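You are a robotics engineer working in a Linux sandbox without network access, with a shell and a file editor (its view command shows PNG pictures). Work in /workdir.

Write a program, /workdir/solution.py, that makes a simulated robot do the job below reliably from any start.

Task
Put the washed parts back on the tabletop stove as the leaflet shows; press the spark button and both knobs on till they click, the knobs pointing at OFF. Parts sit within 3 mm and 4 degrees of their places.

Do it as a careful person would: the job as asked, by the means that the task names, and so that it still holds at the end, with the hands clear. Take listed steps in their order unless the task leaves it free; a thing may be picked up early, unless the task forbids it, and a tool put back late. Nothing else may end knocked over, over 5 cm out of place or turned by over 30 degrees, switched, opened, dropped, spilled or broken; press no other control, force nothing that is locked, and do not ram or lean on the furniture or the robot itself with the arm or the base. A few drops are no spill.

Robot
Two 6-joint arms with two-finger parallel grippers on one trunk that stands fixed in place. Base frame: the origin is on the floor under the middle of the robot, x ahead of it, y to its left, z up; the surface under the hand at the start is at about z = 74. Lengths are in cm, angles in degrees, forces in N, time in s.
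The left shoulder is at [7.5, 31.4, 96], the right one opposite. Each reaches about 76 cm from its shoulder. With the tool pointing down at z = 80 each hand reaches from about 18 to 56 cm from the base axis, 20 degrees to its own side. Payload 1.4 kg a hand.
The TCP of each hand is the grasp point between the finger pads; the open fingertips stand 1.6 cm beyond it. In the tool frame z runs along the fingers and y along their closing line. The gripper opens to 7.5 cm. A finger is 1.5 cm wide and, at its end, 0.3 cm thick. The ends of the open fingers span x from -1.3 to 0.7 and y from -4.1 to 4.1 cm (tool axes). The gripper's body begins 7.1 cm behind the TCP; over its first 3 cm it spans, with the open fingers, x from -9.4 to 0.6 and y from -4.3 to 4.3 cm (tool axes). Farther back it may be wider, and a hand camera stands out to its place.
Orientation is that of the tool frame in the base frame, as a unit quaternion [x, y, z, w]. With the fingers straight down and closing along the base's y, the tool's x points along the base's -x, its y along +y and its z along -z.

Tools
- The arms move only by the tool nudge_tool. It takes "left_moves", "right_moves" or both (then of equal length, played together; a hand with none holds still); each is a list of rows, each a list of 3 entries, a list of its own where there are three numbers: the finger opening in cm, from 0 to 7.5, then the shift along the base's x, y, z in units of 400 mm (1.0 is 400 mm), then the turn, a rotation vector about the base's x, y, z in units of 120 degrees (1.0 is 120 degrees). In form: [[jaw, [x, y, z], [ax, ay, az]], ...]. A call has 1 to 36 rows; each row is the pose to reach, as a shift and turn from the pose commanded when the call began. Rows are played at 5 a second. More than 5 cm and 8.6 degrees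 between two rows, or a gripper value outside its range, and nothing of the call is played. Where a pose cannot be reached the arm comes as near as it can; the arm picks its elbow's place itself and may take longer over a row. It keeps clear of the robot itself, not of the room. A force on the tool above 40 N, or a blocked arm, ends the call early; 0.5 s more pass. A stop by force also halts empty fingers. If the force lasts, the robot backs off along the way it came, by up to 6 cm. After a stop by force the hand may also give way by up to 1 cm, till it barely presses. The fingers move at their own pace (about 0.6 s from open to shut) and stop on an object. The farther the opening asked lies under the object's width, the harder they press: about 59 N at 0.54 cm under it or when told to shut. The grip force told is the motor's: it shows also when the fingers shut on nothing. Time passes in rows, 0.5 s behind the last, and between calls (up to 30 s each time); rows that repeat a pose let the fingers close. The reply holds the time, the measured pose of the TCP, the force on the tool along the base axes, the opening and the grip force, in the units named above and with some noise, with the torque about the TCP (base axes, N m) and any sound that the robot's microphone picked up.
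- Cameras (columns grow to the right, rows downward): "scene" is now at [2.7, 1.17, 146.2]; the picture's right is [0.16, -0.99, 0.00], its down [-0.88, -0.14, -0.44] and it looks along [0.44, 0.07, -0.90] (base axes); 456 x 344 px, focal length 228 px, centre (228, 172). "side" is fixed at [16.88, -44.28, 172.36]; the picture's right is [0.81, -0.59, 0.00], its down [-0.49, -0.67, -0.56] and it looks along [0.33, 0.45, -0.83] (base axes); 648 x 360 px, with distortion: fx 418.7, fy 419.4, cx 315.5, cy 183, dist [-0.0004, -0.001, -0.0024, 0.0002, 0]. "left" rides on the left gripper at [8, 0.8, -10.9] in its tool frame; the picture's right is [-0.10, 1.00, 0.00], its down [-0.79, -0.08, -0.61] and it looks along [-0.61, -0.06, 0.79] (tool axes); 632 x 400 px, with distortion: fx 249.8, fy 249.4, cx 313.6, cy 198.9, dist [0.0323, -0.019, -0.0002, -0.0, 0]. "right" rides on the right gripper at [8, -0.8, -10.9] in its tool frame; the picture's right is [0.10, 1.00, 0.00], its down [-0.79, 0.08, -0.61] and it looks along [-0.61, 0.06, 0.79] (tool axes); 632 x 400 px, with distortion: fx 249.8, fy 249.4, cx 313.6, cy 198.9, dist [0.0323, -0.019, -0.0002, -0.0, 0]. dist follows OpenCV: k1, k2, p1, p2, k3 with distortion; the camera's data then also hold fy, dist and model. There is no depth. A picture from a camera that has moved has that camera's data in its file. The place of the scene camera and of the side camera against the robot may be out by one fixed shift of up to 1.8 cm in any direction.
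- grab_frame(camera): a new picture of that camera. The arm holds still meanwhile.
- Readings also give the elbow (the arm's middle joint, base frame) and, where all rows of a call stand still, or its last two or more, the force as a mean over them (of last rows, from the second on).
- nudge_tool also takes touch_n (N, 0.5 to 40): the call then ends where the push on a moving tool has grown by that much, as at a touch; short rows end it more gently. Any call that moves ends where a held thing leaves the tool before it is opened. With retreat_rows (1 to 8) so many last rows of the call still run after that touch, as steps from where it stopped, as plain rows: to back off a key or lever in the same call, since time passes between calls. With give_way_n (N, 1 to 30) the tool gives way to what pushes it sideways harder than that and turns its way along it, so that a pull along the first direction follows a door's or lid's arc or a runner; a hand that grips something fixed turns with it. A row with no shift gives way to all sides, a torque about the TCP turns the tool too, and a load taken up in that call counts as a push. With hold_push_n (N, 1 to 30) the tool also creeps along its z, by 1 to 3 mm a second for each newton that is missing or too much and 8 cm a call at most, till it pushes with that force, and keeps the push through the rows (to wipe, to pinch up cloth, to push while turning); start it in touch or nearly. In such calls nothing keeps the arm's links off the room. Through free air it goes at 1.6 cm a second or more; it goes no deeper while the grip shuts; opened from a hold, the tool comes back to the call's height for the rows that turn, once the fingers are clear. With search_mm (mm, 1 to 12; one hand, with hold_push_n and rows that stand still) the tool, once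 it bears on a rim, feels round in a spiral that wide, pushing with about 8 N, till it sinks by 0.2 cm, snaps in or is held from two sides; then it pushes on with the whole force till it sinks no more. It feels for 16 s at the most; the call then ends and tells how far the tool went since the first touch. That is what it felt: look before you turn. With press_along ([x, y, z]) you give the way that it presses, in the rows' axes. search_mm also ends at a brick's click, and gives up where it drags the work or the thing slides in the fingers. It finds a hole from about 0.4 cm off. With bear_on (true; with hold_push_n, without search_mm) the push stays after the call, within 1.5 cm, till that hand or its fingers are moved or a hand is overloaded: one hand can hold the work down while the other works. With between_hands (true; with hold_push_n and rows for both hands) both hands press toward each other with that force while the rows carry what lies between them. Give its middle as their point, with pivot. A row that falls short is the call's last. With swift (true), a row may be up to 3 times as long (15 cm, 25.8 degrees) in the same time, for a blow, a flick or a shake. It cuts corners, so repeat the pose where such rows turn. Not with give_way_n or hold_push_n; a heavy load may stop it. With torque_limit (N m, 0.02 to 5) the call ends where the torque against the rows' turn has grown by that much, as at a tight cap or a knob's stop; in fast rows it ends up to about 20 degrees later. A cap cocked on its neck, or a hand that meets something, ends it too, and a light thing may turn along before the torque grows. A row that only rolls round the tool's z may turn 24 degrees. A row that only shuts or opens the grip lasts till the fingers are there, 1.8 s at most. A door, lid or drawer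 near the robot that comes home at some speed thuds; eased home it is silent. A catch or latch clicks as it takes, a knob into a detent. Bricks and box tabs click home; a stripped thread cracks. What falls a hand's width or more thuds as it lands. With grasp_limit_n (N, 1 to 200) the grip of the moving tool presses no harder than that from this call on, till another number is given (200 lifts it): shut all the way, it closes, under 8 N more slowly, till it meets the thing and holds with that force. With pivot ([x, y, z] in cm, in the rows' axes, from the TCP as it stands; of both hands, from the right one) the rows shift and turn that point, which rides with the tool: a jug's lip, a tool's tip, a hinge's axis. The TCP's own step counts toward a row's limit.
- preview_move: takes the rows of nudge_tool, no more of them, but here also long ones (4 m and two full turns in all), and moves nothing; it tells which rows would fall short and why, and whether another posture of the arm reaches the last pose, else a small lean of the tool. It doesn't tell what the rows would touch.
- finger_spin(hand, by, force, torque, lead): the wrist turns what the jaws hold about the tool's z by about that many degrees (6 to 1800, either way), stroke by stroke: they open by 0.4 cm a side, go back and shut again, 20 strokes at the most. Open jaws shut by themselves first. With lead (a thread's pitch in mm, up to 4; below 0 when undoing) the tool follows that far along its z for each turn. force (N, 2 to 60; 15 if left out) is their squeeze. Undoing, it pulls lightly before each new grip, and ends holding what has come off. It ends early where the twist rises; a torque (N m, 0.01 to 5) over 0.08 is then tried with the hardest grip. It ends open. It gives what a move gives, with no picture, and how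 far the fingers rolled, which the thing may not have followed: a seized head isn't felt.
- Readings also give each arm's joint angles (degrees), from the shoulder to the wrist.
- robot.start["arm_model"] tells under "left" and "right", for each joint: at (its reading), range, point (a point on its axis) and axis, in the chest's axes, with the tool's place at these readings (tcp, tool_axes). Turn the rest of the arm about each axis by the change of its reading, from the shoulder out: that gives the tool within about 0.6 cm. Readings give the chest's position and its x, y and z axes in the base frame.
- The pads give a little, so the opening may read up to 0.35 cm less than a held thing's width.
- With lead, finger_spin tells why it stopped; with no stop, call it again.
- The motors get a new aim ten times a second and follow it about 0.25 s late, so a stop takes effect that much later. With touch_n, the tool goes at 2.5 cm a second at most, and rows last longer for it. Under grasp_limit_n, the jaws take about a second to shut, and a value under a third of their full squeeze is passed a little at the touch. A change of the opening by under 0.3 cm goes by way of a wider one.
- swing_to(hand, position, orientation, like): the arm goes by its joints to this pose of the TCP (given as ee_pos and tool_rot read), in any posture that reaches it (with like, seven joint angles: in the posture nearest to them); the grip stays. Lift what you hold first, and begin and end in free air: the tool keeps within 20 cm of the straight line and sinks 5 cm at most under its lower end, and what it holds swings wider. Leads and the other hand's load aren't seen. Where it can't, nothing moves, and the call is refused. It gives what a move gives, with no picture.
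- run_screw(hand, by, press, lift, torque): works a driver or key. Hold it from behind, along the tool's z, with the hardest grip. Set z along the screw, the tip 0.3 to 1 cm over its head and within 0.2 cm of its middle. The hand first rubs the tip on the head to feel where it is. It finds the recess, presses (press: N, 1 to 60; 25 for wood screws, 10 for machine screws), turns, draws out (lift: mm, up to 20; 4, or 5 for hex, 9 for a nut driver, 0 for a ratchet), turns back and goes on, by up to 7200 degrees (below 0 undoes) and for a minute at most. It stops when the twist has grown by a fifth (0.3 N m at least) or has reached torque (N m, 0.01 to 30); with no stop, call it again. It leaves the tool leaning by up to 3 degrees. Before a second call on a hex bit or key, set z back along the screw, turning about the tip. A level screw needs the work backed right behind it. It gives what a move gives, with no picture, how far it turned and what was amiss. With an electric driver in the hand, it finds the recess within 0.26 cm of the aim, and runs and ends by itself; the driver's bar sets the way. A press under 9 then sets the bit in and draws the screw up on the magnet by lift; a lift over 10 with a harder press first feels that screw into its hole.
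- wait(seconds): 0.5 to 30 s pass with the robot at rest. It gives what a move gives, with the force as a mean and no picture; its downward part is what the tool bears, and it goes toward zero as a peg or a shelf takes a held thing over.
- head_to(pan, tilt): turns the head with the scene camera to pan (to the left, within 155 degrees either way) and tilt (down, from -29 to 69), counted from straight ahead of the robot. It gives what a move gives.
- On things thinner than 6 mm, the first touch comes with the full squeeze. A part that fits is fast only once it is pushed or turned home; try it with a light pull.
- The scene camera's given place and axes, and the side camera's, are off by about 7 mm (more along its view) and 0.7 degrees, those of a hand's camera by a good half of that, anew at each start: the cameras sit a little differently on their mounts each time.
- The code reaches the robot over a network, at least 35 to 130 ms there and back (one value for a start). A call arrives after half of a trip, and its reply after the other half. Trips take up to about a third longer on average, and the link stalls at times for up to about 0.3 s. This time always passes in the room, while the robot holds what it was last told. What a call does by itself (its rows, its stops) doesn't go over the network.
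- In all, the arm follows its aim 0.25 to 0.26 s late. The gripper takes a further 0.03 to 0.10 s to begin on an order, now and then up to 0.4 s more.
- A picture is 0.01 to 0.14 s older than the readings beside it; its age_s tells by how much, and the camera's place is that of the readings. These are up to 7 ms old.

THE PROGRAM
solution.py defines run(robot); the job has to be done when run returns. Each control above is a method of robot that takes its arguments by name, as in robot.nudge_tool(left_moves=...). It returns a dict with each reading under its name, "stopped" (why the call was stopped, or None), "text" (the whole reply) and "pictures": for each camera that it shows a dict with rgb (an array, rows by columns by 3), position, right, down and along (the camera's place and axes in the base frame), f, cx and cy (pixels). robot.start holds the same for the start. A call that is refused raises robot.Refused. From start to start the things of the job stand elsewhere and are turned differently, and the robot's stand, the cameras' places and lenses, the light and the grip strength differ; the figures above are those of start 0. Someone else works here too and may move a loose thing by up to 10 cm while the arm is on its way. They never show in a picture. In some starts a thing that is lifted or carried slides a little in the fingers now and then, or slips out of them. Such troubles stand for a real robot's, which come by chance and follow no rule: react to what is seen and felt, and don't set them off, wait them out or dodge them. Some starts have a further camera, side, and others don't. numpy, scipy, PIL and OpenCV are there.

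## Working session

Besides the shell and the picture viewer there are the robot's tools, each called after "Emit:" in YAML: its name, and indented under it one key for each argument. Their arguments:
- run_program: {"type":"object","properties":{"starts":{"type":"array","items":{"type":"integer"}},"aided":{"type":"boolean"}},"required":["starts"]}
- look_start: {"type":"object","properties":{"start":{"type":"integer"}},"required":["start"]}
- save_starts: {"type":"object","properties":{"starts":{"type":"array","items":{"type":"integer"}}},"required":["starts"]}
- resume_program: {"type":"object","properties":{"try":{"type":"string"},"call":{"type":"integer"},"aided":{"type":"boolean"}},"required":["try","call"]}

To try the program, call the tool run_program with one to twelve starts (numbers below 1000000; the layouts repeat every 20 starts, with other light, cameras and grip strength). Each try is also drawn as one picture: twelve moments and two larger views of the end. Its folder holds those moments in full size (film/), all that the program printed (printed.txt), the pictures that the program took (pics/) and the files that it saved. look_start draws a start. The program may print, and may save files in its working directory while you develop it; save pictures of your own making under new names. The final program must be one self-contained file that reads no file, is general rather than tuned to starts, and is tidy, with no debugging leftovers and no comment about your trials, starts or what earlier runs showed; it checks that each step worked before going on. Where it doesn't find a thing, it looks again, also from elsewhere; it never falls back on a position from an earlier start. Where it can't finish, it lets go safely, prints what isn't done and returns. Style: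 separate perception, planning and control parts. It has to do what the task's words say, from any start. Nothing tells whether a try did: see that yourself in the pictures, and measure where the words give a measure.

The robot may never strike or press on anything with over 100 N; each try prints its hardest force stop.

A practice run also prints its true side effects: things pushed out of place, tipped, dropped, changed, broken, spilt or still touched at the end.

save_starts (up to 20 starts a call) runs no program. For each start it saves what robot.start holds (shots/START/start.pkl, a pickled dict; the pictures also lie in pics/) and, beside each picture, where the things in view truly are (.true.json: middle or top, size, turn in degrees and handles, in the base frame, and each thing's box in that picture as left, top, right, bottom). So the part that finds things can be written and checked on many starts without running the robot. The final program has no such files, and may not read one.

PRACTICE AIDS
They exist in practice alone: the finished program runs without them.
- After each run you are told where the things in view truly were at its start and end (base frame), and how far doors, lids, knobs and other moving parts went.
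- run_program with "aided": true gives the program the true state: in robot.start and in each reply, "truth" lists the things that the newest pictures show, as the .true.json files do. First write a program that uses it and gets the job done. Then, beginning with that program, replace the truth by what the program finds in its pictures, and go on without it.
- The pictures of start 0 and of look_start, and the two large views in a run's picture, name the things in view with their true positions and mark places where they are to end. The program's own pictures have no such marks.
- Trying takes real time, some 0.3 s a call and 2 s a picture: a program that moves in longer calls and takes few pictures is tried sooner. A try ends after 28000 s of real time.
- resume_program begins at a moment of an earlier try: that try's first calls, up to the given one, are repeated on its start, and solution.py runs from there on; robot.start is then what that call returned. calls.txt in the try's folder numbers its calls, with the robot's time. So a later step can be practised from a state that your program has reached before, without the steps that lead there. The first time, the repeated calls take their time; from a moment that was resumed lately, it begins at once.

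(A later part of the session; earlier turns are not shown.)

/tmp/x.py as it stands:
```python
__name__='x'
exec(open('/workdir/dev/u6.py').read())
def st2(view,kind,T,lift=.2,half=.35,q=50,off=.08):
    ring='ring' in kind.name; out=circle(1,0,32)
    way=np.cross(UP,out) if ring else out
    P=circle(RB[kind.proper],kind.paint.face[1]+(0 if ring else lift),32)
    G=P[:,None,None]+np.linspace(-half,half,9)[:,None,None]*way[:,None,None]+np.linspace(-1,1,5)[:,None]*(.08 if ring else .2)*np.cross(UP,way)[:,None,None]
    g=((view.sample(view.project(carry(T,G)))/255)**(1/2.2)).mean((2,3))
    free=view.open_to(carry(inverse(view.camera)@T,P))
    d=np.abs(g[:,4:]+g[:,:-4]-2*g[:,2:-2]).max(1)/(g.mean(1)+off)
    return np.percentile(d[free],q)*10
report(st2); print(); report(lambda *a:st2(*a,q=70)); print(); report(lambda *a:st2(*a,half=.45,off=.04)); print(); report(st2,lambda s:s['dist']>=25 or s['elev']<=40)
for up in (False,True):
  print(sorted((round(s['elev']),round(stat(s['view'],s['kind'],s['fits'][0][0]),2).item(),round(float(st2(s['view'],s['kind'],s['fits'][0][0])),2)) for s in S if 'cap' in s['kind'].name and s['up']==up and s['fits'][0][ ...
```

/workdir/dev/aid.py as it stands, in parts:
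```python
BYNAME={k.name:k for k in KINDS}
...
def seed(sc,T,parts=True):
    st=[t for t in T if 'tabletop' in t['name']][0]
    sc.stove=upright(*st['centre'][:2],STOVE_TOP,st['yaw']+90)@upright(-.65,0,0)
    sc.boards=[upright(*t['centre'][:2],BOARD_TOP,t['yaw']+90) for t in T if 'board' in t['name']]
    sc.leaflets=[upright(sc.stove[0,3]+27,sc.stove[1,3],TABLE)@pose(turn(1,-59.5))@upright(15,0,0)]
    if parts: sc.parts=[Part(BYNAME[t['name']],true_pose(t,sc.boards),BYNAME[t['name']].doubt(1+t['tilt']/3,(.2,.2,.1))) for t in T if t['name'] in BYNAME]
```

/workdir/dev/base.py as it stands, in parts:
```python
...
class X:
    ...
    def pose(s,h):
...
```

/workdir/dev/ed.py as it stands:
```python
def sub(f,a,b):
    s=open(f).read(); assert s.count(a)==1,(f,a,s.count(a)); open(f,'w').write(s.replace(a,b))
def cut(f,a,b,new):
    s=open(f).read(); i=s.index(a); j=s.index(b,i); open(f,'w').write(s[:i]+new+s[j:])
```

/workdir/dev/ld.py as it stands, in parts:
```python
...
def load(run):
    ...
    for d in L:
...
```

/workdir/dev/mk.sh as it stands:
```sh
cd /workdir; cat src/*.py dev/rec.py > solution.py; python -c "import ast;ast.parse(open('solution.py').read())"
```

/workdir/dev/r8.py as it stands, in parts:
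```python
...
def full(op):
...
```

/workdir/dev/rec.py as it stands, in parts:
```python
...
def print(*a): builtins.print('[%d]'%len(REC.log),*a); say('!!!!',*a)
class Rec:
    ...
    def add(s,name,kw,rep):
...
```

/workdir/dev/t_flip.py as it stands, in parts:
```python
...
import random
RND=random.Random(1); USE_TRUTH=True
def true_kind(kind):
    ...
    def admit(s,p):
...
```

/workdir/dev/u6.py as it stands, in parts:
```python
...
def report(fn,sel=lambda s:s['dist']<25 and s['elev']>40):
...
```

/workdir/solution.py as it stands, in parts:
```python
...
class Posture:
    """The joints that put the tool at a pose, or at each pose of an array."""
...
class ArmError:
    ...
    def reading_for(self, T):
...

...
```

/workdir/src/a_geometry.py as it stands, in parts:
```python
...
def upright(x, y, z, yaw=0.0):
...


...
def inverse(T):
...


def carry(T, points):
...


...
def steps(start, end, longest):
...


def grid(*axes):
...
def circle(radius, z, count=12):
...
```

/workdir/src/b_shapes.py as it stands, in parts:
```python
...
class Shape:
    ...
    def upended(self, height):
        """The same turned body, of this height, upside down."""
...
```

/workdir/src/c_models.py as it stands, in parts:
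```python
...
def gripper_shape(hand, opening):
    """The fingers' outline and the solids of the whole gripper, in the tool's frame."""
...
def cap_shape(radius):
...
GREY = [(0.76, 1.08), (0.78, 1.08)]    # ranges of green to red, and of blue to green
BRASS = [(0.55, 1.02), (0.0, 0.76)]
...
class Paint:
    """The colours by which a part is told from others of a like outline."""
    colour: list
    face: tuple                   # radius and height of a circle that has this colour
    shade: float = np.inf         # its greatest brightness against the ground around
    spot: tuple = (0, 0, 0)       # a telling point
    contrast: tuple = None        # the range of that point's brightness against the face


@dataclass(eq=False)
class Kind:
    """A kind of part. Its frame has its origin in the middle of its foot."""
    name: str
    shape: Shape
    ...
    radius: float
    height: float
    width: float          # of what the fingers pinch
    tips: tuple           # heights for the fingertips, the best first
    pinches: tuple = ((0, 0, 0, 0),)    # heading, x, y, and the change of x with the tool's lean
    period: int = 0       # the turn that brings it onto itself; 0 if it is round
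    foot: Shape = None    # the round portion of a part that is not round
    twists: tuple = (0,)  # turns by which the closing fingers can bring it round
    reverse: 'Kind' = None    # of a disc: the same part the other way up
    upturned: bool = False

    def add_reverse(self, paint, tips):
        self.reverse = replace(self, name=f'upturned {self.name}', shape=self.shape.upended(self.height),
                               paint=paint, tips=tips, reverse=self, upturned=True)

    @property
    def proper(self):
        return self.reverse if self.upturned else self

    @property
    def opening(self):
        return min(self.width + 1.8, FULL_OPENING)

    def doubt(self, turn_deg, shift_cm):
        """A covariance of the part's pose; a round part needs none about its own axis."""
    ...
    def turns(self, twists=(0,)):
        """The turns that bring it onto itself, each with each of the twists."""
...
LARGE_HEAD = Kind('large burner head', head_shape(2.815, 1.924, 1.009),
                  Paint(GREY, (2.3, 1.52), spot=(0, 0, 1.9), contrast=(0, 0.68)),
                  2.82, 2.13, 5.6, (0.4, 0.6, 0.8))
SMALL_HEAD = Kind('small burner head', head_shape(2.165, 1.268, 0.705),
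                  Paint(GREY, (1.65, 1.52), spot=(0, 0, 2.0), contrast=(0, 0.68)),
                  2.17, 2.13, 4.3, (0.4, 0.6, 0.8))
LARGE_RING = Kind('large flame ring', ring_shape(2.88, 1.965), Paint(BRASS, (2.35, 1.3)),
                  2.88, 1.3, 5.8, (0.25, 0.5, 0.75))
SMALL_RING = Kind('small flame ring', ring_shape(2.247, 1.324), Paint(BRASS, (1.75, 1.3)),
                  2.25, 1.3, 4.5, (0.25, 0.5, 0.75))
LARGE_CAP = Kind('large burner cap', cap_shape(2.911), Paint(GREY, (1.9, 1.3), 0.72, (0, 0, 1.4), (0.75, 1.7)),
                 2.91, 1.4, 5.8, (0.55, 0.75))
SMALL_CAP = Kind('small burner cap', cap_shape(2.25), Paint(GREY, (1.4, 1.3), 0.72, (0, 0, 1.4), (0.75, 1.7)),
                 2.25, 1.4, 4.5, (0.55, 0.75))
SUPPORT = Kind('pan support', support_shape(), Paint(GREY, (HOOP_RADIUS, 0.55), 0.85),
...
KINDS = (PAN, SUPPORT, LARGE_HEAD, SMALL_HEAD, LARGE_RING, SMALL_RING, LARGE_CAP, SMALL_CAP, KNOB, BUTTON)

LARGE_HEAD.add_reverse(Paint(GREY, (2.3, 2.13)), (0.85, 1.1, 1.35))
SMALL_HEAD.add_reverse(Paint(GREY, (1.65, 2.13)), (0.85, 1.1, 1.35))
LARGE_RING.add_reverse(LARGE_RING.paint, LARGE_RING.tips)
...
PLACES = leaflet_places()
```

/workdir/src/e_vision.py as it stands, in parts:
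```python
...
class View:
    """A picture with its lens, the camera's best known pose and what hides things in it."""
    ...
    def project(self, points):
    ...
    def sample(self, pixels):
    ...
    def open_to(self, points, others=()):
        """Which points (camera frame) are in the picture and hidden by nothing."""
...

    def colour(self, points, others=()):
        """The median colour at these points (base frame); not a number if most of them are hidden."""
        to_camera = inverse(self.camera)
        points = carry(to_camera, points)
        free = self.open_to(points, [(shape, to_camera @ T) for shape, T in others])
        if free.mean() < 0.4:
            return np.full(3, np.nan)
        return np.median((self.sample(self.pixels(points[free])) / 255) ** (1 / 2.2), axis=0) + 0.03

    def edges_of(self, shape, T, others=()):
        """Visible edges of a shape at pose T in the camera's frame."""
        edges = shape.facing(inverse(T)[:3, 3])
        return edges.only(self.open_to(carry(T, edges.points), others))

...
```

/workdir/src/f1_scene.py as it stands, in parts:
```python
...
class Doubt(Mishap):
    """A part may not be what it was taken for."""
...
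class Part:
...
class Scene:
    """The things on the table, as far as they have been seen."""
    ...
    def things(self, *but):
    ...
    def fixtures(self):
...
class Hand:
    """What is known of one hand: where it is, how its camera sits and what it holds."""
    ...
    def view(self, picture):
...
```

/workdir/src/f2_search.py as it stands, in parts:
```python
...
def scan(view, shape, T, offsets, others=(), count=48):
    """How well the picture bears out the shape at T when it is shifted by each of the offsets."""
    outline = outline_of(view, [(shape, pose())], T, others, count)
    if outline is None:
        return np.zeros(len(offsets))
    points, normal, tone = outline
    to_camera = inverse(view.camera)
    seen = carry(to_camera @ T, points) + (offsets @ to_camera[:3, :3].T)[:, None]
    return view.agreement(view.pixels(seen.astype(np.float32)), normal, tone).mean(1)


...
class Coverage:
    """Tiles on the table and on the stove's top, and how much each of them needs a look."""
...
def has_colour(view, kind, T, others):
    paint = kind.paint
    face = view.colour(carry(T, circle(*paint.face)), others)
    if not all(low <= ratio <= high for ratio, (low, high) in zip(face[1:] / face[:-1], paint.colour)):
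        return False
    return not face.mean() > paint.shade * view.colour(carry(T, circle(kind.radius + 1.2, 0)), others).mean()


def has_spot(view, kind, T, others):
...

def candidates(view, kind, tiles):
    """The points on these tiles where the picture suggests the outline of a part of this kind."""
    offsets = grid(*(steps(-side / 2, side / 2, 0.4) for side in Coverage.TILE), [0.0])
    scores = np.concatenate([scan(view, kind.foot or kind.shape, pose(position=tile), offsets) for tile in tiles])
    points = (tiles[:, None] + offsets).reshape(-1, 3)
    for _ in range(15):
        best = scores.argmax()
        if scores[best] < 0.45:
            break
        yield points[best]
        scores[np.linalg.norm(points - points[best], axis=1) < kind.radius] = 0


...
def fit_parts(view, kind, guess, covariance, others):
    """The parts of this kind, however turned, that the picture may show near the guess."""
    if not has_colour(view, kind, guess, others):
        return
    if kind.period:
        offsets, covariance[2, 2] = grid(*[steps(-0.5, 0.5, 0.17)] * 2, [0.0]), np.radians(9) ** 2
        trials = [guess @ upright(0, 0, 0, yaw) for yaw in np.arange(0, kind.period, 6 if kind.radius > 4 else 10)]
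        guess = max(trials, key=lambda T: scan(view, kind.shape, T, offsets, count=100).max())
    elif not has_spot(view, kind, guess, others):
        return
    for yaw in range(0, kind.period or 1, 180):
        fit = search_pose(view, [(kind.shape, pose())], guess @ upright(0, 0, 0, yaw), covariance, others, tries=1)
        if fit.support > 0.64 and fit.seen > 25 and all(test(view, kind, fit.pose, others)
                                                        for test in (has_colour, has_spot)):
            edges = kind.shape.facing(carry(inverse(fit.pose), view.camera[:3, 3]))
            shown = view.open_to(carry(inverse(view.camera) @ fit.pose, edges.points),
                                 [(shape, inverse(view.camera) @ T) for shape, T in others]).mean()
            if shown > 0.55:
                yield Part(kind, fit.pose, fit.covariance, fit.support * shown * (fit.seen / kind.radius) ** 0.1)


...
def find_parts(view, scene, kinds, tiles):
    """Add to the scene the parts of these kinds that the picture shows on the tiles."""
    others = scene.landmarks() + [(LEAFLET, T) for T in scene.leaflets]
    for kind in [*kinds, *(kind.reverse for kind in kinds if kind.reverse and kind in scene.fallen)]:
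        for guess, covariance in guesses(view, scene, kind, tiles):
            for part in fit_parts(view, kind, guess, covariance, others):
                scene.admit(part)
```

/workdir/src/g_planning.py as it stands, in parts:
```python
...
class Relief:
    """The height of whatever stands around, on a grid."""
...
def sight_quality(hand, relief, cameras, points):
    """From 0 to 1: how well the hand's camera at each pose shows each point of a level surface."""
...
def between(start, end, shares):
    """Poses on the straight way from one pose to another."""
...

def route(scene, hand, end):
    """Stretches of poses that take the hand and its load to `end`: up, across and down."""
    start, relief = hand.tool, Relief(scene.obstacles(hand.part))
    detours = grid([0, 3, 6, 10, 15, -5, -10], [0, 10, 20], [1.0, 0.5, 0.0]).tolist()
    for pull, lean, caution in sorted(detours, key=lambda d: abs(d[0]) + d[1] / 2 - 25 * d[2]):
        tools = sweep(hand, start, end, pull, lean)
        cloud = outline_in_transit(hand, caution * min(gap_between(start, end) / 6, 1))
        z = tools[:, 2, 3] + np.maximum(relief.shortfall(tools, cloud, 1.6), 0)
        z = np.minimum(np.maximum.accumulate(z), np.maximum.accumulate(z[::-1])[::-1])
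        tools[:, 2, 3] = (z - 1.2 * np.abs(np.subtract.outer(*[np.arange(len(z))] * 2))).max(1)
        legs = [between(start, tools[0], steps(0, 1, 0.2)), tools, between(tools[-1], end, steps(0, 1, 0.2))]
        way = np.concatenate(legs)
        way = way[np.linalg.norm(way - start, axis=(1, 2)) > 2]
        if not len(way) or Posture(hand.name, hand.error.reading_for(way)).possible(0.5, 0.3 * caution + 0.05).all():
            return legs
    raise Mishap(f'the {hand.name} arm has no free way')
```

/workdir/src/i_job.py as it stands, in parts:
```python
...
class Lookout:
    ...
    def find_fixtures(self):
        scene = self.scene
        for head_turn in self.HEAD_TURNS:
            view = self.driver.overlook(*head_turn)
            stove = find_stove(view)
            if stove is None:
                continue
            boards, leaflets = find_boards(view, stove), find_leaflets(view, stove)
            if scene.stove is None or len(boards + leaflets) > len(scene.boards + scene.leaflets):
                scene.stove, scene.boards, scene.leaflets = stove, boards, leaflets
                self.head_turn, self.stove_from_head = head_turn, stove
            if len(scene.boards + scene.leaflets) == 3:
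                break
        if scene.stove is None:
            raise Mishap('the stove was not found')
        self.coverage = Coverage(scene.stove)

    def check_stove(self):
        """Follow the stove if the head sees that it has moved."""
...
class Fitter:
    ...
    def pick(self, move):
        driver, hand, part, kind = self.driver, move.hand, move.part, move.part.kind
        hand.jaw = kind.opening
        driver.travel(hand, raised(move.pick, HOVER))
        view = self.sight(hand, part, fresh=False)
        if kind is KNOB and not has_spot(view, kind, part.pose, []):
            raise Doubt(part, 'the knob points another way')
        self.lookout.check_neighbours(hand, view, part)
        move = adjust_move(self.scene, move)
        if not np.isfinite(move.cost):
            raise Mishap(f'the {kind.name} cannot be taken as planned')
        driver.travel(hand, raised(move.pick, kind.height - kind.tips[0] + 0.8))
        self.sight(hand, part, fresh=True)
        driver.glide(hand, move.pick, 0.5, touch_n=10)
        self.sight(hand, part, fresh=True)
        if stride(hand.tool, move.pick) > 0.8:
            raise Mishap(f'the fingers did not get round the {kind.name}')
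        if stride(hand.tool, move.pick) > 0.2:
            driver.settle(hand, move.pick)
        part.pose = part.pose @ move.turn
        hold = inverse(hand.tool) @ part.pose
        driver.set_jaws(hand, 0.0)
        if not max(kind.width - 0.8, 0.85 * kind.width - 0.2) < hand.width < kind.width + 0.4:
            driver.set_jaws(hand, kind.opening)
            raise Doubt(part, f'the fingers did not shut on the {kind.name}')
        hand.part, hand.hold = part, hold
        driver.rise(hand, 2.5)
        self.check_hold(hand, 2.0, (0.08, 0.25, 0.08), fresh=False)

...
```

```bash
cd /workdir; sed -i "s/    reverse: 'Kind' = None    # of a disc: the same part the other way up/    reverse: object = None    # of a disc: the kind that it is when it lies the other way up/" src/c_models.py; OMP_NUM_THREADS=1 python /tmp/x.py | sed -E 's/([0-9]\.[0-9]{2})[0-9]+/\1/g'
```

```text
head upright  n= 31 | as up  31: 1.78 2.33 3.09 5.30 13.37 13.84 14.14 | as fl  24: 2.11 2.21 2.92 10.71 13.94 14.18 14.21
head flipped  n= 54 | as up   0:                                    | as fl  54: 0.04 0.04 0.04 0.19 0.35 0.40 0.47
ring upright  n= 54 | as up  53: 4.39 5.59 6.89 9.21 12.09 13.15 13.47 | as fl  53: 4.46 5.44 6.63 8.81 12.13 13.26 13.52
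ring flipped  n= 47 | as up  42: 0.06 0.07 0.09 0.32 0.52 0.57 0.64 | as fl  42: 0.06 0.06 0.08 0.31 0.49 0.58 0.64
 cap upright  n= 48 | as up  47: 0.11 0.12 0.14 0.18 0.34 0.43 0.51 | as fl  19: 0.12 0.13 0.14 0.25 0.36 0.37 0.38
 cap flipped  n= 49 | as up  43: 1.27 1.40 1.97 4.35 10.58 11.80 13.35 | as fl  47: 1.32 1.67 1.97 4.64 9.78 11.32 12.77

head upright  n= 31 | as up  31: 3.46 3.59 4.39 9.05 15.35 16.19 16.26 | as fl  24: 3.63 4.04 4.54 12.27 15.24 15.98 16.33
head flipped  n= 54 | as up   0:                                    | as fl  54: 0.05 0.05 0.06 0.28 0.44 0.54 0.66
ring upright  n= 54 | as up  53: 6.02 6.82 7.77 10.22 14.64 15.57 16.27 | as fl  53: 5.73 6.65 7.56 9.86 14.40 15.18 16.56
ring flipped  n= 47 | as up  42: 0.07 0.08 0.11 0.43 0.70 0.80 0.87 | as fl  42: 0.07 0.08 0.10 0.45 0.65 0.73 0.74
 cap upright  n= 48 | as up  47: 0.14 0.16 0.17 0.23 0.43 0.54 0.64 | as fl  19: 0.14 0.15 0.17 0.31 0.45 0.47 0.49
 cap flipped  n= 49 | as up  43: 1.72 1.93 3.19 5.93 11.58 12.53 13.84 | as fl  47: 1.87 2.54 4.27 6.57 10.88 12.08 13.60

head upright  n= 31 | as up  31: 3.20 3.41 3.95 6.49 13.10 13.67 14.87 | as fl  24: 3.60 3.79 4.25 11.38 13.92 14.29 14.37
head flipped  n= 54 | as up   0:                                    | as fl  54: 0.04 0.04 0.07 0.40 0.71 0.91 1.05
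ring upright  n= 54 | as up  53: 4.69 6.24 7.27 9.90 12.77 15.09 15.89 | as fl  53: 4.51 6.20 7.39 9.58 12.75 14.46 15.96
ring flipped  n= 47 | as up  42: 0.06 0.08 0.11 0.41 0.70 0.83 0.98 | as fl  42: 0.06 0.08 0.12 0.40 0.67 0.78 0.89
 cap upright  n= 48 | as up  47: 0.15 0.16 0.17 0.24 0.55 0.80 1.04 | as fl  19: 0.14 0.15 0.17 0.35 0.54 0.56 0.58
 cap flipped  n= 49 | as up  43: 2.22 2.51 2.81 5.11 10.70 11.64 12.90 | as fl  47: 2.41 2.55 3.09 6.04 10.03 10.94 11.22

head upright  n= 10 | as up   9: 1.53 1.65 1.93 2.36 3.05 3.19 3.25 | as fl   9: 1.95 1.95 1.96 2.55 3.22 3.31 3.35
head flipped  n=  2 | as up   1: 0.17 0.17 0.17 0.17 0.17 0.17 0.17 | as fl   2: 0.12 0.12 0.13 0.20 0.27 0.29 0.29
ring upright  n= 28 | as up  28: 2.84 3.62 4.57 6.25 8.89 9.54 9.70 | as fl  28: 3.02 4.00 4.63 6.37 8.76 9.56 9.61
ring flipped  n=  0 | as up   0:                                    | as fl   0:                                   
 cap upright  n= 23 | as up  23: 0.13 0.14 0.15 0.20 0.26 0.29 0.31 | as fl  17: 0.12 0.13 0.15 0.20 0.25 0.27 0.28
 cap flipped  n=  4 | as up   4: 1.56 1.56 1.57 1.79 2.49 2.63 2.70 | as fl   4: 1.42 1.43 1.47 1.61 1.83 1.89 1.92
[(33, 0.34, 2.7), (39, 0.2, 1.59), (39, 0.26, 1.56), (43, 0.1, 1.27), (44, 0.19, 1.34), (47, 0.32, 2.03), (47, 0.39, 2.36), (47, 0.7, 2.67), (52, 0.4, 1.78), (52, 0.66, 1.57), (52, 0.85, 2.86), (52, 0.87, 3.18), (53, 0.2, 1.96), (54, 0.62, 2.21), (57, 0.62, 3.17), (57, 0.81, 2.58), (57, 0.88, 3.42), (57, 0.89, 3.09), (57, 0.9, 4.4), (58, 0.56, 2.51), (58, 0.69, 2.82), (59, 0.88, 4.35), (61, 0.52, 1.99), (61, 0.85, 3.09), (63, 0.83, 3.04), (64, 0.83, 3.61), (64, 0.93, 4.58), (65, 0.92, 4.48)]
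[(39, 0.17, 0.24), (43, 0.04, 0.46), (43, 0.17, 0.22), (43, 0.21, 0.21), (44, 0.16, 0.28), (45, 0.08, 0.34), (45, 0.16, 0.25), (46, 0.16, 0.24), (47, 0.07, 0.31), (47, 0.18, 0.24), (48, 0.04, 0.51), (49, 0.13, 0.27), (49, 0.14, 0.27), (50, 0.11, 0.26), (50, 0.21, 0.15), (50, 0.22, 0.18), (51, 0.24, 0.18), (52, 0.15, 0.16), (53, 0.22, 0.14), (53, 0.23, 0.15), (53, 0.23, 0.16), (53, 0.23, 0.31), (54, 0.16, 0.13), (55, 0.1, 0.35), (55, 0.19, 0.16), (56, 0.23, 0.17), (56, 0.23, 0.3), (57, 0.13, 0.31), (57, 0.19, 0.3), (57, 0.25, 0.17), (58, 0.16, 0.15), (58, 0.25, 0.15), (58, 0.25, 0.19), (59, 0.19, 0.3), (60, 0.16, 0.31), (60, 0.24, 0.14), (60, 0.24, 0.17), (61, 0.28, 0.18), (62, 0.24, 0.31), (62, 0.25, 0.16), (62, 0.37, 0.34), (63, 0.23, 0.16), (64, 0.21, 0.21), (65, 0.23, 0.19), (66, 0.25, 0.21), (66, 0.26, 0.39), (66, 0.33, 0.26)]
```

```bash
cd /workdir; cat > /tmp/e4.py <<'EOF'
exec(open('dev/ed.py').read())
f='src/c_models.py'
sub(f,'''against the face

''','''against the face
    pattern: tuple = None         # radius and heading of the edges on one side of a disc: a step (0) or slots (90)
    plain: bool = False           # whether its other side is up

''')
cut(f,"    def add_reverse(","    @property\n    def proper",'''    def add_reverse(self, face_height, tips):
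        paint = replace(self.paint, face=(self.paint.face[0], face_height), contrast=None, plain=not self.paint.plain)
        self.reverse = replace(self, name=f'upturned {self.name}', shape=self.shape.upended(self.height),
                               paint=paint, tips=tips, reverse=self, upturned=True)

''')
sub(f,"spot=(0, 0, 1.9), contrast=(0, 0.68))","spot=(0, 0, 1.9), contrast=(0, 0.68), pattern=(1.9, 0))")
sub(f,"spot=(0, 0, 2.0), contrast=(0, 0.68))","spot=(0, 0, 2.0), contrast=(0, 0.68), pattern=(1.35, 0))")
sub(f,"Paint(BRASS, (2.35, 1.3))","Paint(BRASS, (2.35, 1.3), pattern=(2.65, 90))")
sub(f,"Paint(BRASS, (1.75, 1.3))","Paint(BRASS, (1.75, 1.3), pattern=(2.02, 90))")
sub(f,"cap_shape(2.911), Paint(GREY, (1.9, 1.3), 0.72, (0, 0, 1.4), (0.75, 1.7)),","cap_shape(2.911),\n                 Paint(GREY, (1.9, 1.3), 0.72, (0, 0, 1.4), (0.75, 1.7), pattern=(1.9, 0), plain=True),")
sub(f,"cap_shape(2.25), Paint(GREY, (1.4, 1.3), 0.72, (0, 0, 1.4), (0.75, 1.7)),","cap_shape(2.25),\n                 Paint(GREY, (1.4, 1.3), 0.72, (0, 0, 1.4), (0.75, 1.7), pattern=(1.25, 0), plain=True),")
cut(f,"\nLARGE_HEAD.add_reverse","\n\n@dataclass(eq=False)\nclass Place",'''
for head, ring, cap in ((LARGE_HEAD, LARGE_RING, LARGE_CAP), (SMALL_HEAD, SMALL_RING, SMALL_CAP)):
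    head.add_reverse(2.13, (0.85, 1.1, 1.35))
    ring.add_reverse(1.3, ring.tips)
    cap.add_reverse(0.84, (0.25, 0.4))
''')
f='src/e_vision.py'
cut(f,"    def colour(self","    def edges_of",'''    def shows(self, points, others):
        """As open_to(), with the points and the other things in the base frame."""
        to_camera = inverse(self.camera)
        return self.open_to(carry(to_camera, points), [(shape, to_camera @ T) for shape, T in others])

    def tints(self, points):
        """The colours, from 0 to 1, at these points (base frame)."""
        return (self.sample(self.project(points)) / 255) ** (1 / 2.2)

    def colour(self, points, others=()):
        """The median colour at these points; not a number if most of them are hidden."""
        free = self.shows(points, others)
        return np.median(self.tints(points[free]), axis=0) + 0.03 if free.mean() >= 0.4 else np.full(3, np.nan)

''')
f='src/f2_search.py'
sub(f,'''def candidates(view''','''def has_side_up(view, part, others):
    """Whether a disc shows the side that it is taken to, judged along short strips across its pattern."""
    paint = part.kind.paint
    if paint.pattern is None:
        return True
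    radius, heading = paint.pattern
    strip = carry(upright(radius, 0, paint.face[1] + (0 if heading else 0.2), heading),
                  grid(np.linspace(-0.4, 0.4, 9), np.linspace(-0.1, 0.1, 5), [0]).reshape(9, 5, 3))
    strips = np.array([carry(T, strip) for T in part.pose @ part.kind.turns()])
    grey, free = view.tints(strips).mean((2, 3)), view.shows(strips.mean((1, 2)), others)
    kink = np.abs(grey[:, 4:] + grey[:, :-4] - 2 * grey[:, 2:-2]).max(1) / (grey.mean(1) + 0.05)
    return free.any() and (np.median(kink[free]) < 0.125) == paint.plain


def candidates(view''')
sub(f,'''            shown = view.open_to(carry(inverse(view.camera) @ fit.pose, edges.points),
                                 [(shape, inverse(view.camera) @ T) for shape, T in others]).mean()
''','''            shown = view.shows(carry(fit.pose, edges.points), others).mean()
''')
cut(f,"    to_camera = inverse(view.camera)\n    around =","        return False\n    offsets = grid(*[steps(-1.0",'''    around = carry(part.pose, circle(part.kind.radius + 0.5, 0.5))
    if np.linalg.norm(around - view.camera[:3, 3], axis=1).max() > 40 or not view.shows(around, others).all():
''')
sub(f,'''                scene.admit(part)
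''','''                if kind.proper not in scene.fallen or has_side_up(view, part, others):
                    scene.admit(part)
''')
f='src/i_job.py'
sub(f,'''another way')
''','''another way')
        if not has_side_up(view, part, self.scene.things(part)):
            self.scene.fallen.add(kind.proper)
            raise Doubt(part, f'the {kind.proper.name} may lie the other way up')
''')
sub(f,'''                self.coverage = Coverage(scene.stove)
                continue''','''                self.coverage = Coverage(scene.stove)
                scene.fallen.add(place.kind)
                continue''')
EOF
python /tmp/e4.py
cat > dev/u7.py <<'EOF'
__name__='x'
exec(open('/workdir/dev/u6.py').read())
src=open('/workdir/src/f2_search.py').read(); src=src[src.index('def has_side_up'):src.index('def candidates')]
exec(src[:src.index('    return free.any()')].replace('has_side_up','kinks')+'    return 10*np.median(kink[free])')
fn=lambda v,k,T:kinks(v,Part(k,T,None),[])
report(fn); print(); report(fn,lambda s:s['dist']>=25 or s['elev']<=40)
EOF
cat > dev/u8.py <<'EOF'
"""false sightings of upturned kinds"""
exec(open('/workdir/dev/u3.py').read())
run=sys.argv[1]; L=pickle.load(open(f'runs/{run}/log.pkl','rb')); sc=Scene(); seed(sc,L[0]['truth'],False); TS=sc.stove; good=0; n_pic=0
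for k,d in enumerate(L):
    n=d.get('note')
    if not n or n['hold'] is not None or n['width']<7.4 or n['fits']: continue
    p=dict(d['pictures'][n['hand']]); p['rgb']=cv2.imdecode(p['rgb'],1); v=View(p); v.camera=n['camera']; v.screens=[(gripper_shape(n['hand'],n['width']),inverse(n['mount']))]
    sc=Scene(); sc.stove,sc.boards,sc.leaflets=n['stove'],n['boards'],n['leaflets']; sc.fallen=set(KINDS); n_pic+=1
    sc.parts=[Part(BYNAME[a],P,None,place=PLACES[0]) for a,P,pl in n['things'] if pl]
    h=Hand(n['hand'],L[0],p); h.mount=n['mount']; tiles=Coverage(sc.stove).tiles
    q=sight_quality(h,Relief(sc.fixtures()),v.camera[None],tiles)[0]; found=[]; sc.admit=found.append
    find_parts(v,sc,[K.reverse for K in KINDS if K.reverse and not any(p.kind is K for p in sc.parts)],tiles[q>.15])
    for f in found:
        c=carry(TS@inverse(sc.stove),f.pose[:3,3]); t=min([t for t in d['truth'] if t['name'] in BYNAME],key=lambda t:np.hypot(*(t['centre']-c)[:2])-.01*t['centre'][2])
        if t['name']==f.kind.proper.name and t['tilt']>90: good+=1
        else: print(run,k,f.kind.name,'m%.2f'%f.merit,c.round(1),'is',t['name'],t['tilt'],'%.1f'%np.hypot(*(t['centre']-c)[:2]))
print('pictures',n_pic,'good',good)
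EOF
export OMP_NUM_THREADS=1; python dev/u7.py; python dev/u8.py 029_start0 > /tmp/a.txt & python dev/u8.py 029_start2 > /tmp/b.txt; wait; cat /tmp/a.txt /tmp/b.txt | cut -c5- | sed 's/upturned //; s/burner //g; s/flame //g' | head -80
```

```text
head upright  n= 31 | as up  31: 2.79 2.93 3.95 5.90 12.68 13.53 13.65 | as fl  24: 2.87 3.30 4.28 10.69 13.76 14.46 14.67
head flipped  n= 54 | as up   0:                                    | as fl  54: 0.05 0.05 0.06 0.30 0.51 0.61 0.83
ring upright  n= 54 | as up  53: 4.42 6.03 7.23 9.52 13.04 14.18 15.69 | as fl  53: 4.41 5.84 7.02 9.84 13.11 14.52 15.86
ring flipped  n= 47 | as up  42: 0.06 0.07 0.13 0.40 0.64 0.74 0.75 | as fl  42: 0.06 0.07 0.12 0.35 0.67 0.71 0.73
 cap upright  n= 48 | as up  47: 0.17 0.19 0.20 0.26 0.55 0.79 1.00 | as fl  19: 0.16 0.17 0.19 0.40 0.62 0.63 0.64
 cap flipped  n= 49 | as up  43: 2.09 2.24 2.60 4.78 11.04 12.08 13.82 | as fl  47: 2.02 2.25 2.96 5.74 10.39 11.43 11.88

head upright  n= 10 | as up   9: 2.49 2.55 2.68 3.76 4.07 4.24 4.31 | as fl   9: 2.57 2.58 2.60 3.37 4.48 4.54 4.56
head flipped  n=  2 | as up   1: 0.19 0.19 0.19 0.19 0.19 0.19 0.19 | as fl   2: 0.18 0.18 0.20 0.30 0.40 0.41 0.42
ring upright  n= 28 | as up  28: 3.40 4.26 5.34 6.87 9.46 10.10 10.52 | as fl  28: 3.73 4.48 5.37 6.90 9.34 9.93 10.19
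ring flipped  n=  0 | as up   0:                                    | as fl   0:                                   
 cap upright  n= 23 | as up  23: 0.19 0.20 0.23 0.31 0.44 0.46 0.47 | as fl  17: 0.20 0.20 0.21 0.32 0.41 0.45 0.47
 cap flipped  n=  4 | as up   4: 2.61 2.65 2.76 3.30 3.70 3.77 3.80 | as fl   4: 2.35 2.37 2.40 2.64 2.91 2.96 2.97
start0 11 large head m1.09 [46.4  2.8 80.2] is spark button 0 22.7
start0 11 small cap m0.68 [47.4 22.5 80.8] is small ring 0 16.8
start0 15 large head m0.95 [47.  20.8 80. ] is small ring 0 18.6
start0 17 small head m1.09 [ 49.8 -26.3  74.5] is small cap 0 0.2
start0 19 small head m1.08 [ 49.1 -26.5  74.6] is small cap 0 0.8
start0 19 small cap m1.14 [ 64.5 -14.   74.3] is small head 13 0.4
start0 22 large head m1.27 [46.5 21.9 80.1] is small ring 0 17.5
start0 22 small head m1.14 [ 49.3 -24.8  74.6] is small cap 0 1.4
start0 24 large head m0.97 [40.7 38.5 74.5] is large cap 0 1.0
start0 26 large head m0.92 [46.8 22.2 79.7] is small ring 0 17.2
start0 28 large head m1.08 [41.  40.5 74.8] is large cap 0 1.1
start0 30 large head m1.21 [41.1 39.5 74.6] is large cap 0 0.1
start0 30 large head m1.21 [47.1 22.6 80. ] is small ring 0 16.7
start0 68 small head m1.14 [ 49.5 -25.3  74.6] is small cap 0 0.8
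start0 226 small head m1.06 [ 49.8 -26.6  74.6] is small cap 0 0.5
start0 228 small head m1.12 [ 49.1 -25.5  74.6] is small cap 0 0.9
start0 241 small cap m1.01 [ 64.8 -13.9  74.2] is small head 13 0.5
ures 39 good 9
start2 11 large head m1.17 [48.4 -6.7 80.2] is large ring 0 16.7
start2 13 large head m1.06 [48.4 -5.9 80. ] is large ring 0 17.4
start2 13 large head m0.96 [48.8 12.4 79.6] is small ring 0 16.6
start2 18 small head m0.92 [ 40.9 -27.5  74.6] is small cap 0 0.7
start2 20 small head m1.15 [ 40.6 -26.9  74.8] is small cap 0 0.1
start2 23 large head m1.17 [48.3 12.5 80.1] is small ring 0 16.6
start2 23 small head m1.11 [ 40.3 -25.7  74.6] is small cap 0 1.2
start2 23 small head m0.59 [71.  -6.2 74. ] is small head 0 21.6
start2 25 large head m0.83 [42.  28.  74.5] is large cap 0 0.9
start2 25 large head m0.78 [48.4 -5.9 80.3] is large ring 0 17.4
start2 25 small head m0.88 [47.6 -6.1 81.2] is large ring 0 17.4
start2 27 large head m0.94 [48.9 12.6 79.4] is small ring 0 16.4
start2 29 large head m1.07 [42.3 30.  74.8] is large cap 0 1.1
start2 31 large head m1.20 [42.4 29.1 74.6] is large cap 0 0.2
start2 31 large head m1.18 [49.  13.  79.9] is small ring 0 16.0
start2 95 small head m1.10 [ 40.2 -25.9  74.5] is small cap 0 0.9
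start2 97 small head m0.81 [ 40.2 -26.   74.5] is small cap 0 0.9
start2 97 small head m0.88 [53.4 -9.8 81.3] is drip pan 0 5.5
start2 185 small head m1.14 [ 40.3 -26.5  74.6] is small cap 0 0.4
start2 206 small head m1.16 [ 40.1 -25.9  74.6] is small cap 0 1.0
start2 234 small head m1.16 [ 40.3 -26.5  74.6] is small cap 0 0.4
start2 234 small cap m1.25 [36.8  7.7 80.8] is small head 0 0.2
ures 29 good 11
```

```bash
cd /workdir; cat > /tmp/e5.py <<'EOF'
exec(open('dev/ed.py').read())
f='src/c_models.py'
cut(f,"    pattern: tuple = None","\n\n@dataclass(eq=False)\nclass Kind",'''    rough: tuple = None           # radius and heading of the edges on a disc's top: a step (0) or slots (90)
    smooth: tuple = None          # the same for those that only its other side has
''')
cut(f,"    def add_reverse(","        self.reverse = replace","    def add_reverse(self, paint, tips):\n")
s=open(f).read().replace(", pattern=(1.9, 0), plain=True",", smooth=(1.9, 0)").replace(", pattern=(1.25, 0), plain=True",", smooth=(1.25, 0)").replace("pattern=","rough="); open(f,'w').write(s)
cut(f,"\nfor head, ring, cap in","\n\n@dataclass(eq=False)\nclass Place",'''
LARGE_HEAD.add_reverse(Paint(GREY, (0.7, 2.13), rough=(1.05, 0), smooth=(1.9, 0)), (0.85, 1.1, 1.35))
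SMALL_HEAD.add_reverse(Paint(GREY, (0.7, 2.13), rough=(0.75, 0), smooth=(1.4, 0)), (0.85, 1.1, 1.35))
LARGE_RING.add_reverse(Paint(BRASS, (2.35, 1.3), smooth=(2.65, 90)), LARGE_RING.tips)
SMALL_RING.add_reverse(Paint(BRASS, (1.75, 1.3), smooth=(2.02, 90)), SMALL_RING.tips)
LARGE_CAP.add_reverse(Paint(GREY, (2.4, 0.84), 0.72, rough=(1.9, 0)), (0.25, 0.4))
SMALL_CAP.add_reverse(Paint(GREY, (1.75, 0.84), 0.72, rough=(1.25, 0)), (0.25, 0.4))
''')
f='src/f2_search.py'
cut(f,'def has_side_up','def candidates','''def roughness(view, part, radius, heading, others):
    """How sharply the brightness changes along most of some short strips all round the top of a disc."""
    strip = carry(upright(radius, 0, part.kind.paint.face[1] + (0 if heading else 0.2), heading),
                  grid(np.linspace(-0.4, 0.4, 9), np.linspace(-0.1, 0.1, 5), [0]).reshape(9, 5, 3))
    strips = np.array([carry(T, strip) for T in part.pose @ part.kind.turns()])
    grey, free = view.tints(strips).mean((2, 3)), view.shows(strips.mean((1, 2)), others)
    kink = np.abs(grey[:, 4:] + grey[:, :-4] - 2 * grey[:, 2:-2]).max(1) / (grey.mean(1) + 0.05)
    return np.median(kink[free]) if free.any() else np.nan


def has_side_up(view, part, others):
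    """Whether a disc shows the side that it is taken to."""
    paint, limit = part.kind.paint, 0.145
    return ((not paint.rough or roughness(view, part, *paint.rough, others) > limit)
            and (not paint.smooth or roughness(view, part, *paint.smooth, others) < limit))


''')
EOF
python /tmp/e5.py
cat > dev/u7.py <<'EOF'
__name__='x'
exec(open('/workdir/dev/u6.py').read())
for kind in [k for k in KINDS if k.reverse]:
    for up in (True,False):
        c=[s for s in S if s['kind'] is kind and s['up']==up]; line='%17s %-7s n=%3d'%(kind.name,'upright' if up else 'flipped',len(c))
        for h in ((0,1) if up else (1,0)):
            K=(kind,kind.reverse)[h]; d=[s for s in c if s['fits'][h][1]>.64]; args=[(s['view'],K,s['fits'][h][0],s['others']) for s in d]
            col=[has_colour(*a) and has_spot(*a) for a in args]; side=[has_side_up(a[0],Part(K,a[2],None),a[3]) for a in args]
            line+=' | %s fit %d colour %d side %d'%('RIGHT' if (h==0)==up else 'wrong',len(d),sum(col),sum(side))
            for name,pat in (('r',K.paint.rough),('s',K.paint.smooth)):
                if pat and (h==0)==up: line+=' %s '%name+'/'.join('%.2f'%x for x in np.percentile([roughness(a[0],Part(K,a[2],None),*pat,a[3]) for a in args],[0,10,90,100]))
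        print(line)
EOF
export OMP_NUM_THREADS=1; python dev/u7.py; python dev/u8.py 029_start0 > /tmp/a.txt & python dev/u8.py 029_start2 > /tmp/b.txt; wait; cat /tmp/a.txt /tmp/b.txt | cut -c5- | sed 's/upturned //; s/burner //g; s/flame //g' | head -80
```

```text
large burner head upright n= 22 | RIGHT fit 22 colour 22 side 22 r 0.25/0.28/1.26/1.35 | wrong fit 19 colour 19 side 0
large burner head flipped n= 22 | RIGHT fit 22 colour 22 side 22 r 0.28/0.44/1.20/1.45 s 0.01/0.01/0.04/0.06 | wrong fit 0 colour 0 side 0
small burner head upright n= 19 | RIGHT fit 19 colour 18 side 19 r 0.30/0.39/1.24/1.36 | wrong fit 14 colour 13 side 0
small burner head flipped n= 34 | RIGHT fit 34 colour 32 side 32 r 0.10/0.18/1.20/1.39 s 0.01/0.01/0.05/0.11 | wrong fit 3 colour 1 side 0
 large flame ring upright n= 24 | RIGHT fit 24 colour 23 side 24 r 0.34/0.81/1.32/1.57 | wrong fit 24 colour 23 side 0
 large flame ring flipped n= 24 | RIGHT fit 24 colour 22 side 24 s 0.01/0.02/0.05/0.07 | wrong fit 24 colour 22 side 0
 small flame ring upright n= 58 | RIGHT fit 58 colour 58 side 58 r 0.44/0.61/1.20/1.40 | wrong fit 58 colour 58 side 0
 small flame ring flipped n= 23 | RIGHT fit 23 colour 20 side 23 s 0.01/0.01/0.07/0.07 | wrong fit 23 colour 20 side 0
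 large burner cap upright n= 45 | RIGHT fit 45 colour 44 side 45 s 0.02/0.02/0.05/0.06 | wrong fit 13 colour 13 side 0
 large burner cap flipped n= 25 | RIGHT fit 24 colour 23 side 24 r 0.25/0.29/0.97/1.12 | wrong fit 25 colour 19 side 0
 small burner cap upright n= 26 | RIGHT fit 26 colour 26 side 26 s 0.02/0.02/0.07/0.10 | wrong fit 23 colour 23 side 0
 small burner cap flipped n= 28 | RIGHT fit 28 colour 28 side 28 r 0.20/0.23/1.09/1.19 | wrong fit 28 colour 28 side 0
start0 11 small cap m0.68 [47.4 22.5 80.8] is small ring 0 16.8
start0 19 small cap m1.14 [ 64.5 -14.   74.3] is small head 13 0.4
start0 224 small cap m1.18 [ 64.8 -13.5  74.3] is small head 13 0.4
start0 235 small head m1.08 [ 63.9 -13.   74.2] is small head 13 0.7
start0 241 small cap m1.01 [ 64.8 -13.9  74.2] is small head 13 0.5
start0 472 large cap m0.68 [46.8  3.  80.6] is drip pan 0 0.2
ures 39 good 9
start2 13 large head m1.06 [48.4 -5.9 80. ] is large ring 0 17.4
start2 23 small head m0.59 [71.  -6.2 74. ] is small head 0 21.6
start2 234 small cap m1.25 [36.8  7.7 80.8] is small head 0 0.2
ures 29 good 11
```

```bash
cd /workdir; python - <<'EOF'
exec(open('dev/ed.py').read())
sub('src/g_planning.py','''        legs = [between(start, tools[0]''','''        slack = Posture(hand.name, hand.error.reading_for(tools)).slack
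        if slack.min() < caution * min(slack[0], slack[-1], 1.2) - 0.15:
            continue
        legs = [between(start, tools[0]''')
EOF
cat > /tmp/x.py <<'EOF'
s=open('/workdir/dev/plan0.py').read()
head,rest=s.split('\n',1); exec(head)
import collections
src=open('/workdir/src/g_planning.py').read(); src=src[src.index('def route('):].replace('return legs','return (pull,lean,caution)')
exec(src.replace('def route','def r_new')); exec(src.replace('def route','def r_old').replace('- 0.15:','- 99:'))
C=collections.Counter()
def route(*a):
    o=r_old(*a); n=r_new(*a); C['same' if o==n else (o,n)]+=1
exec(rest.replace("print(","(lambda *a,**k:0)("))
print(C)
EOF
export OMP_NUM_THREADS=1; python /tmp/x.py 0 1 2 3 4 5 6 7 8 9 & python /tmp/x.py 10 11 12 13 14 15 16 17 18 19; wait
sed -i 's/USE_TRUTH=True/USE_TRUTH=False/' dev/t_flip.py; sh dev/mk.sh; cat dev/t_flip.py >> solution.py; python -c "import solution"
```

```text
Counter({'same': 290})
Counter({'same': 297, ((3.0, 0.0, 1.0), (0.0, 10.0, 1.0)): 1})
```

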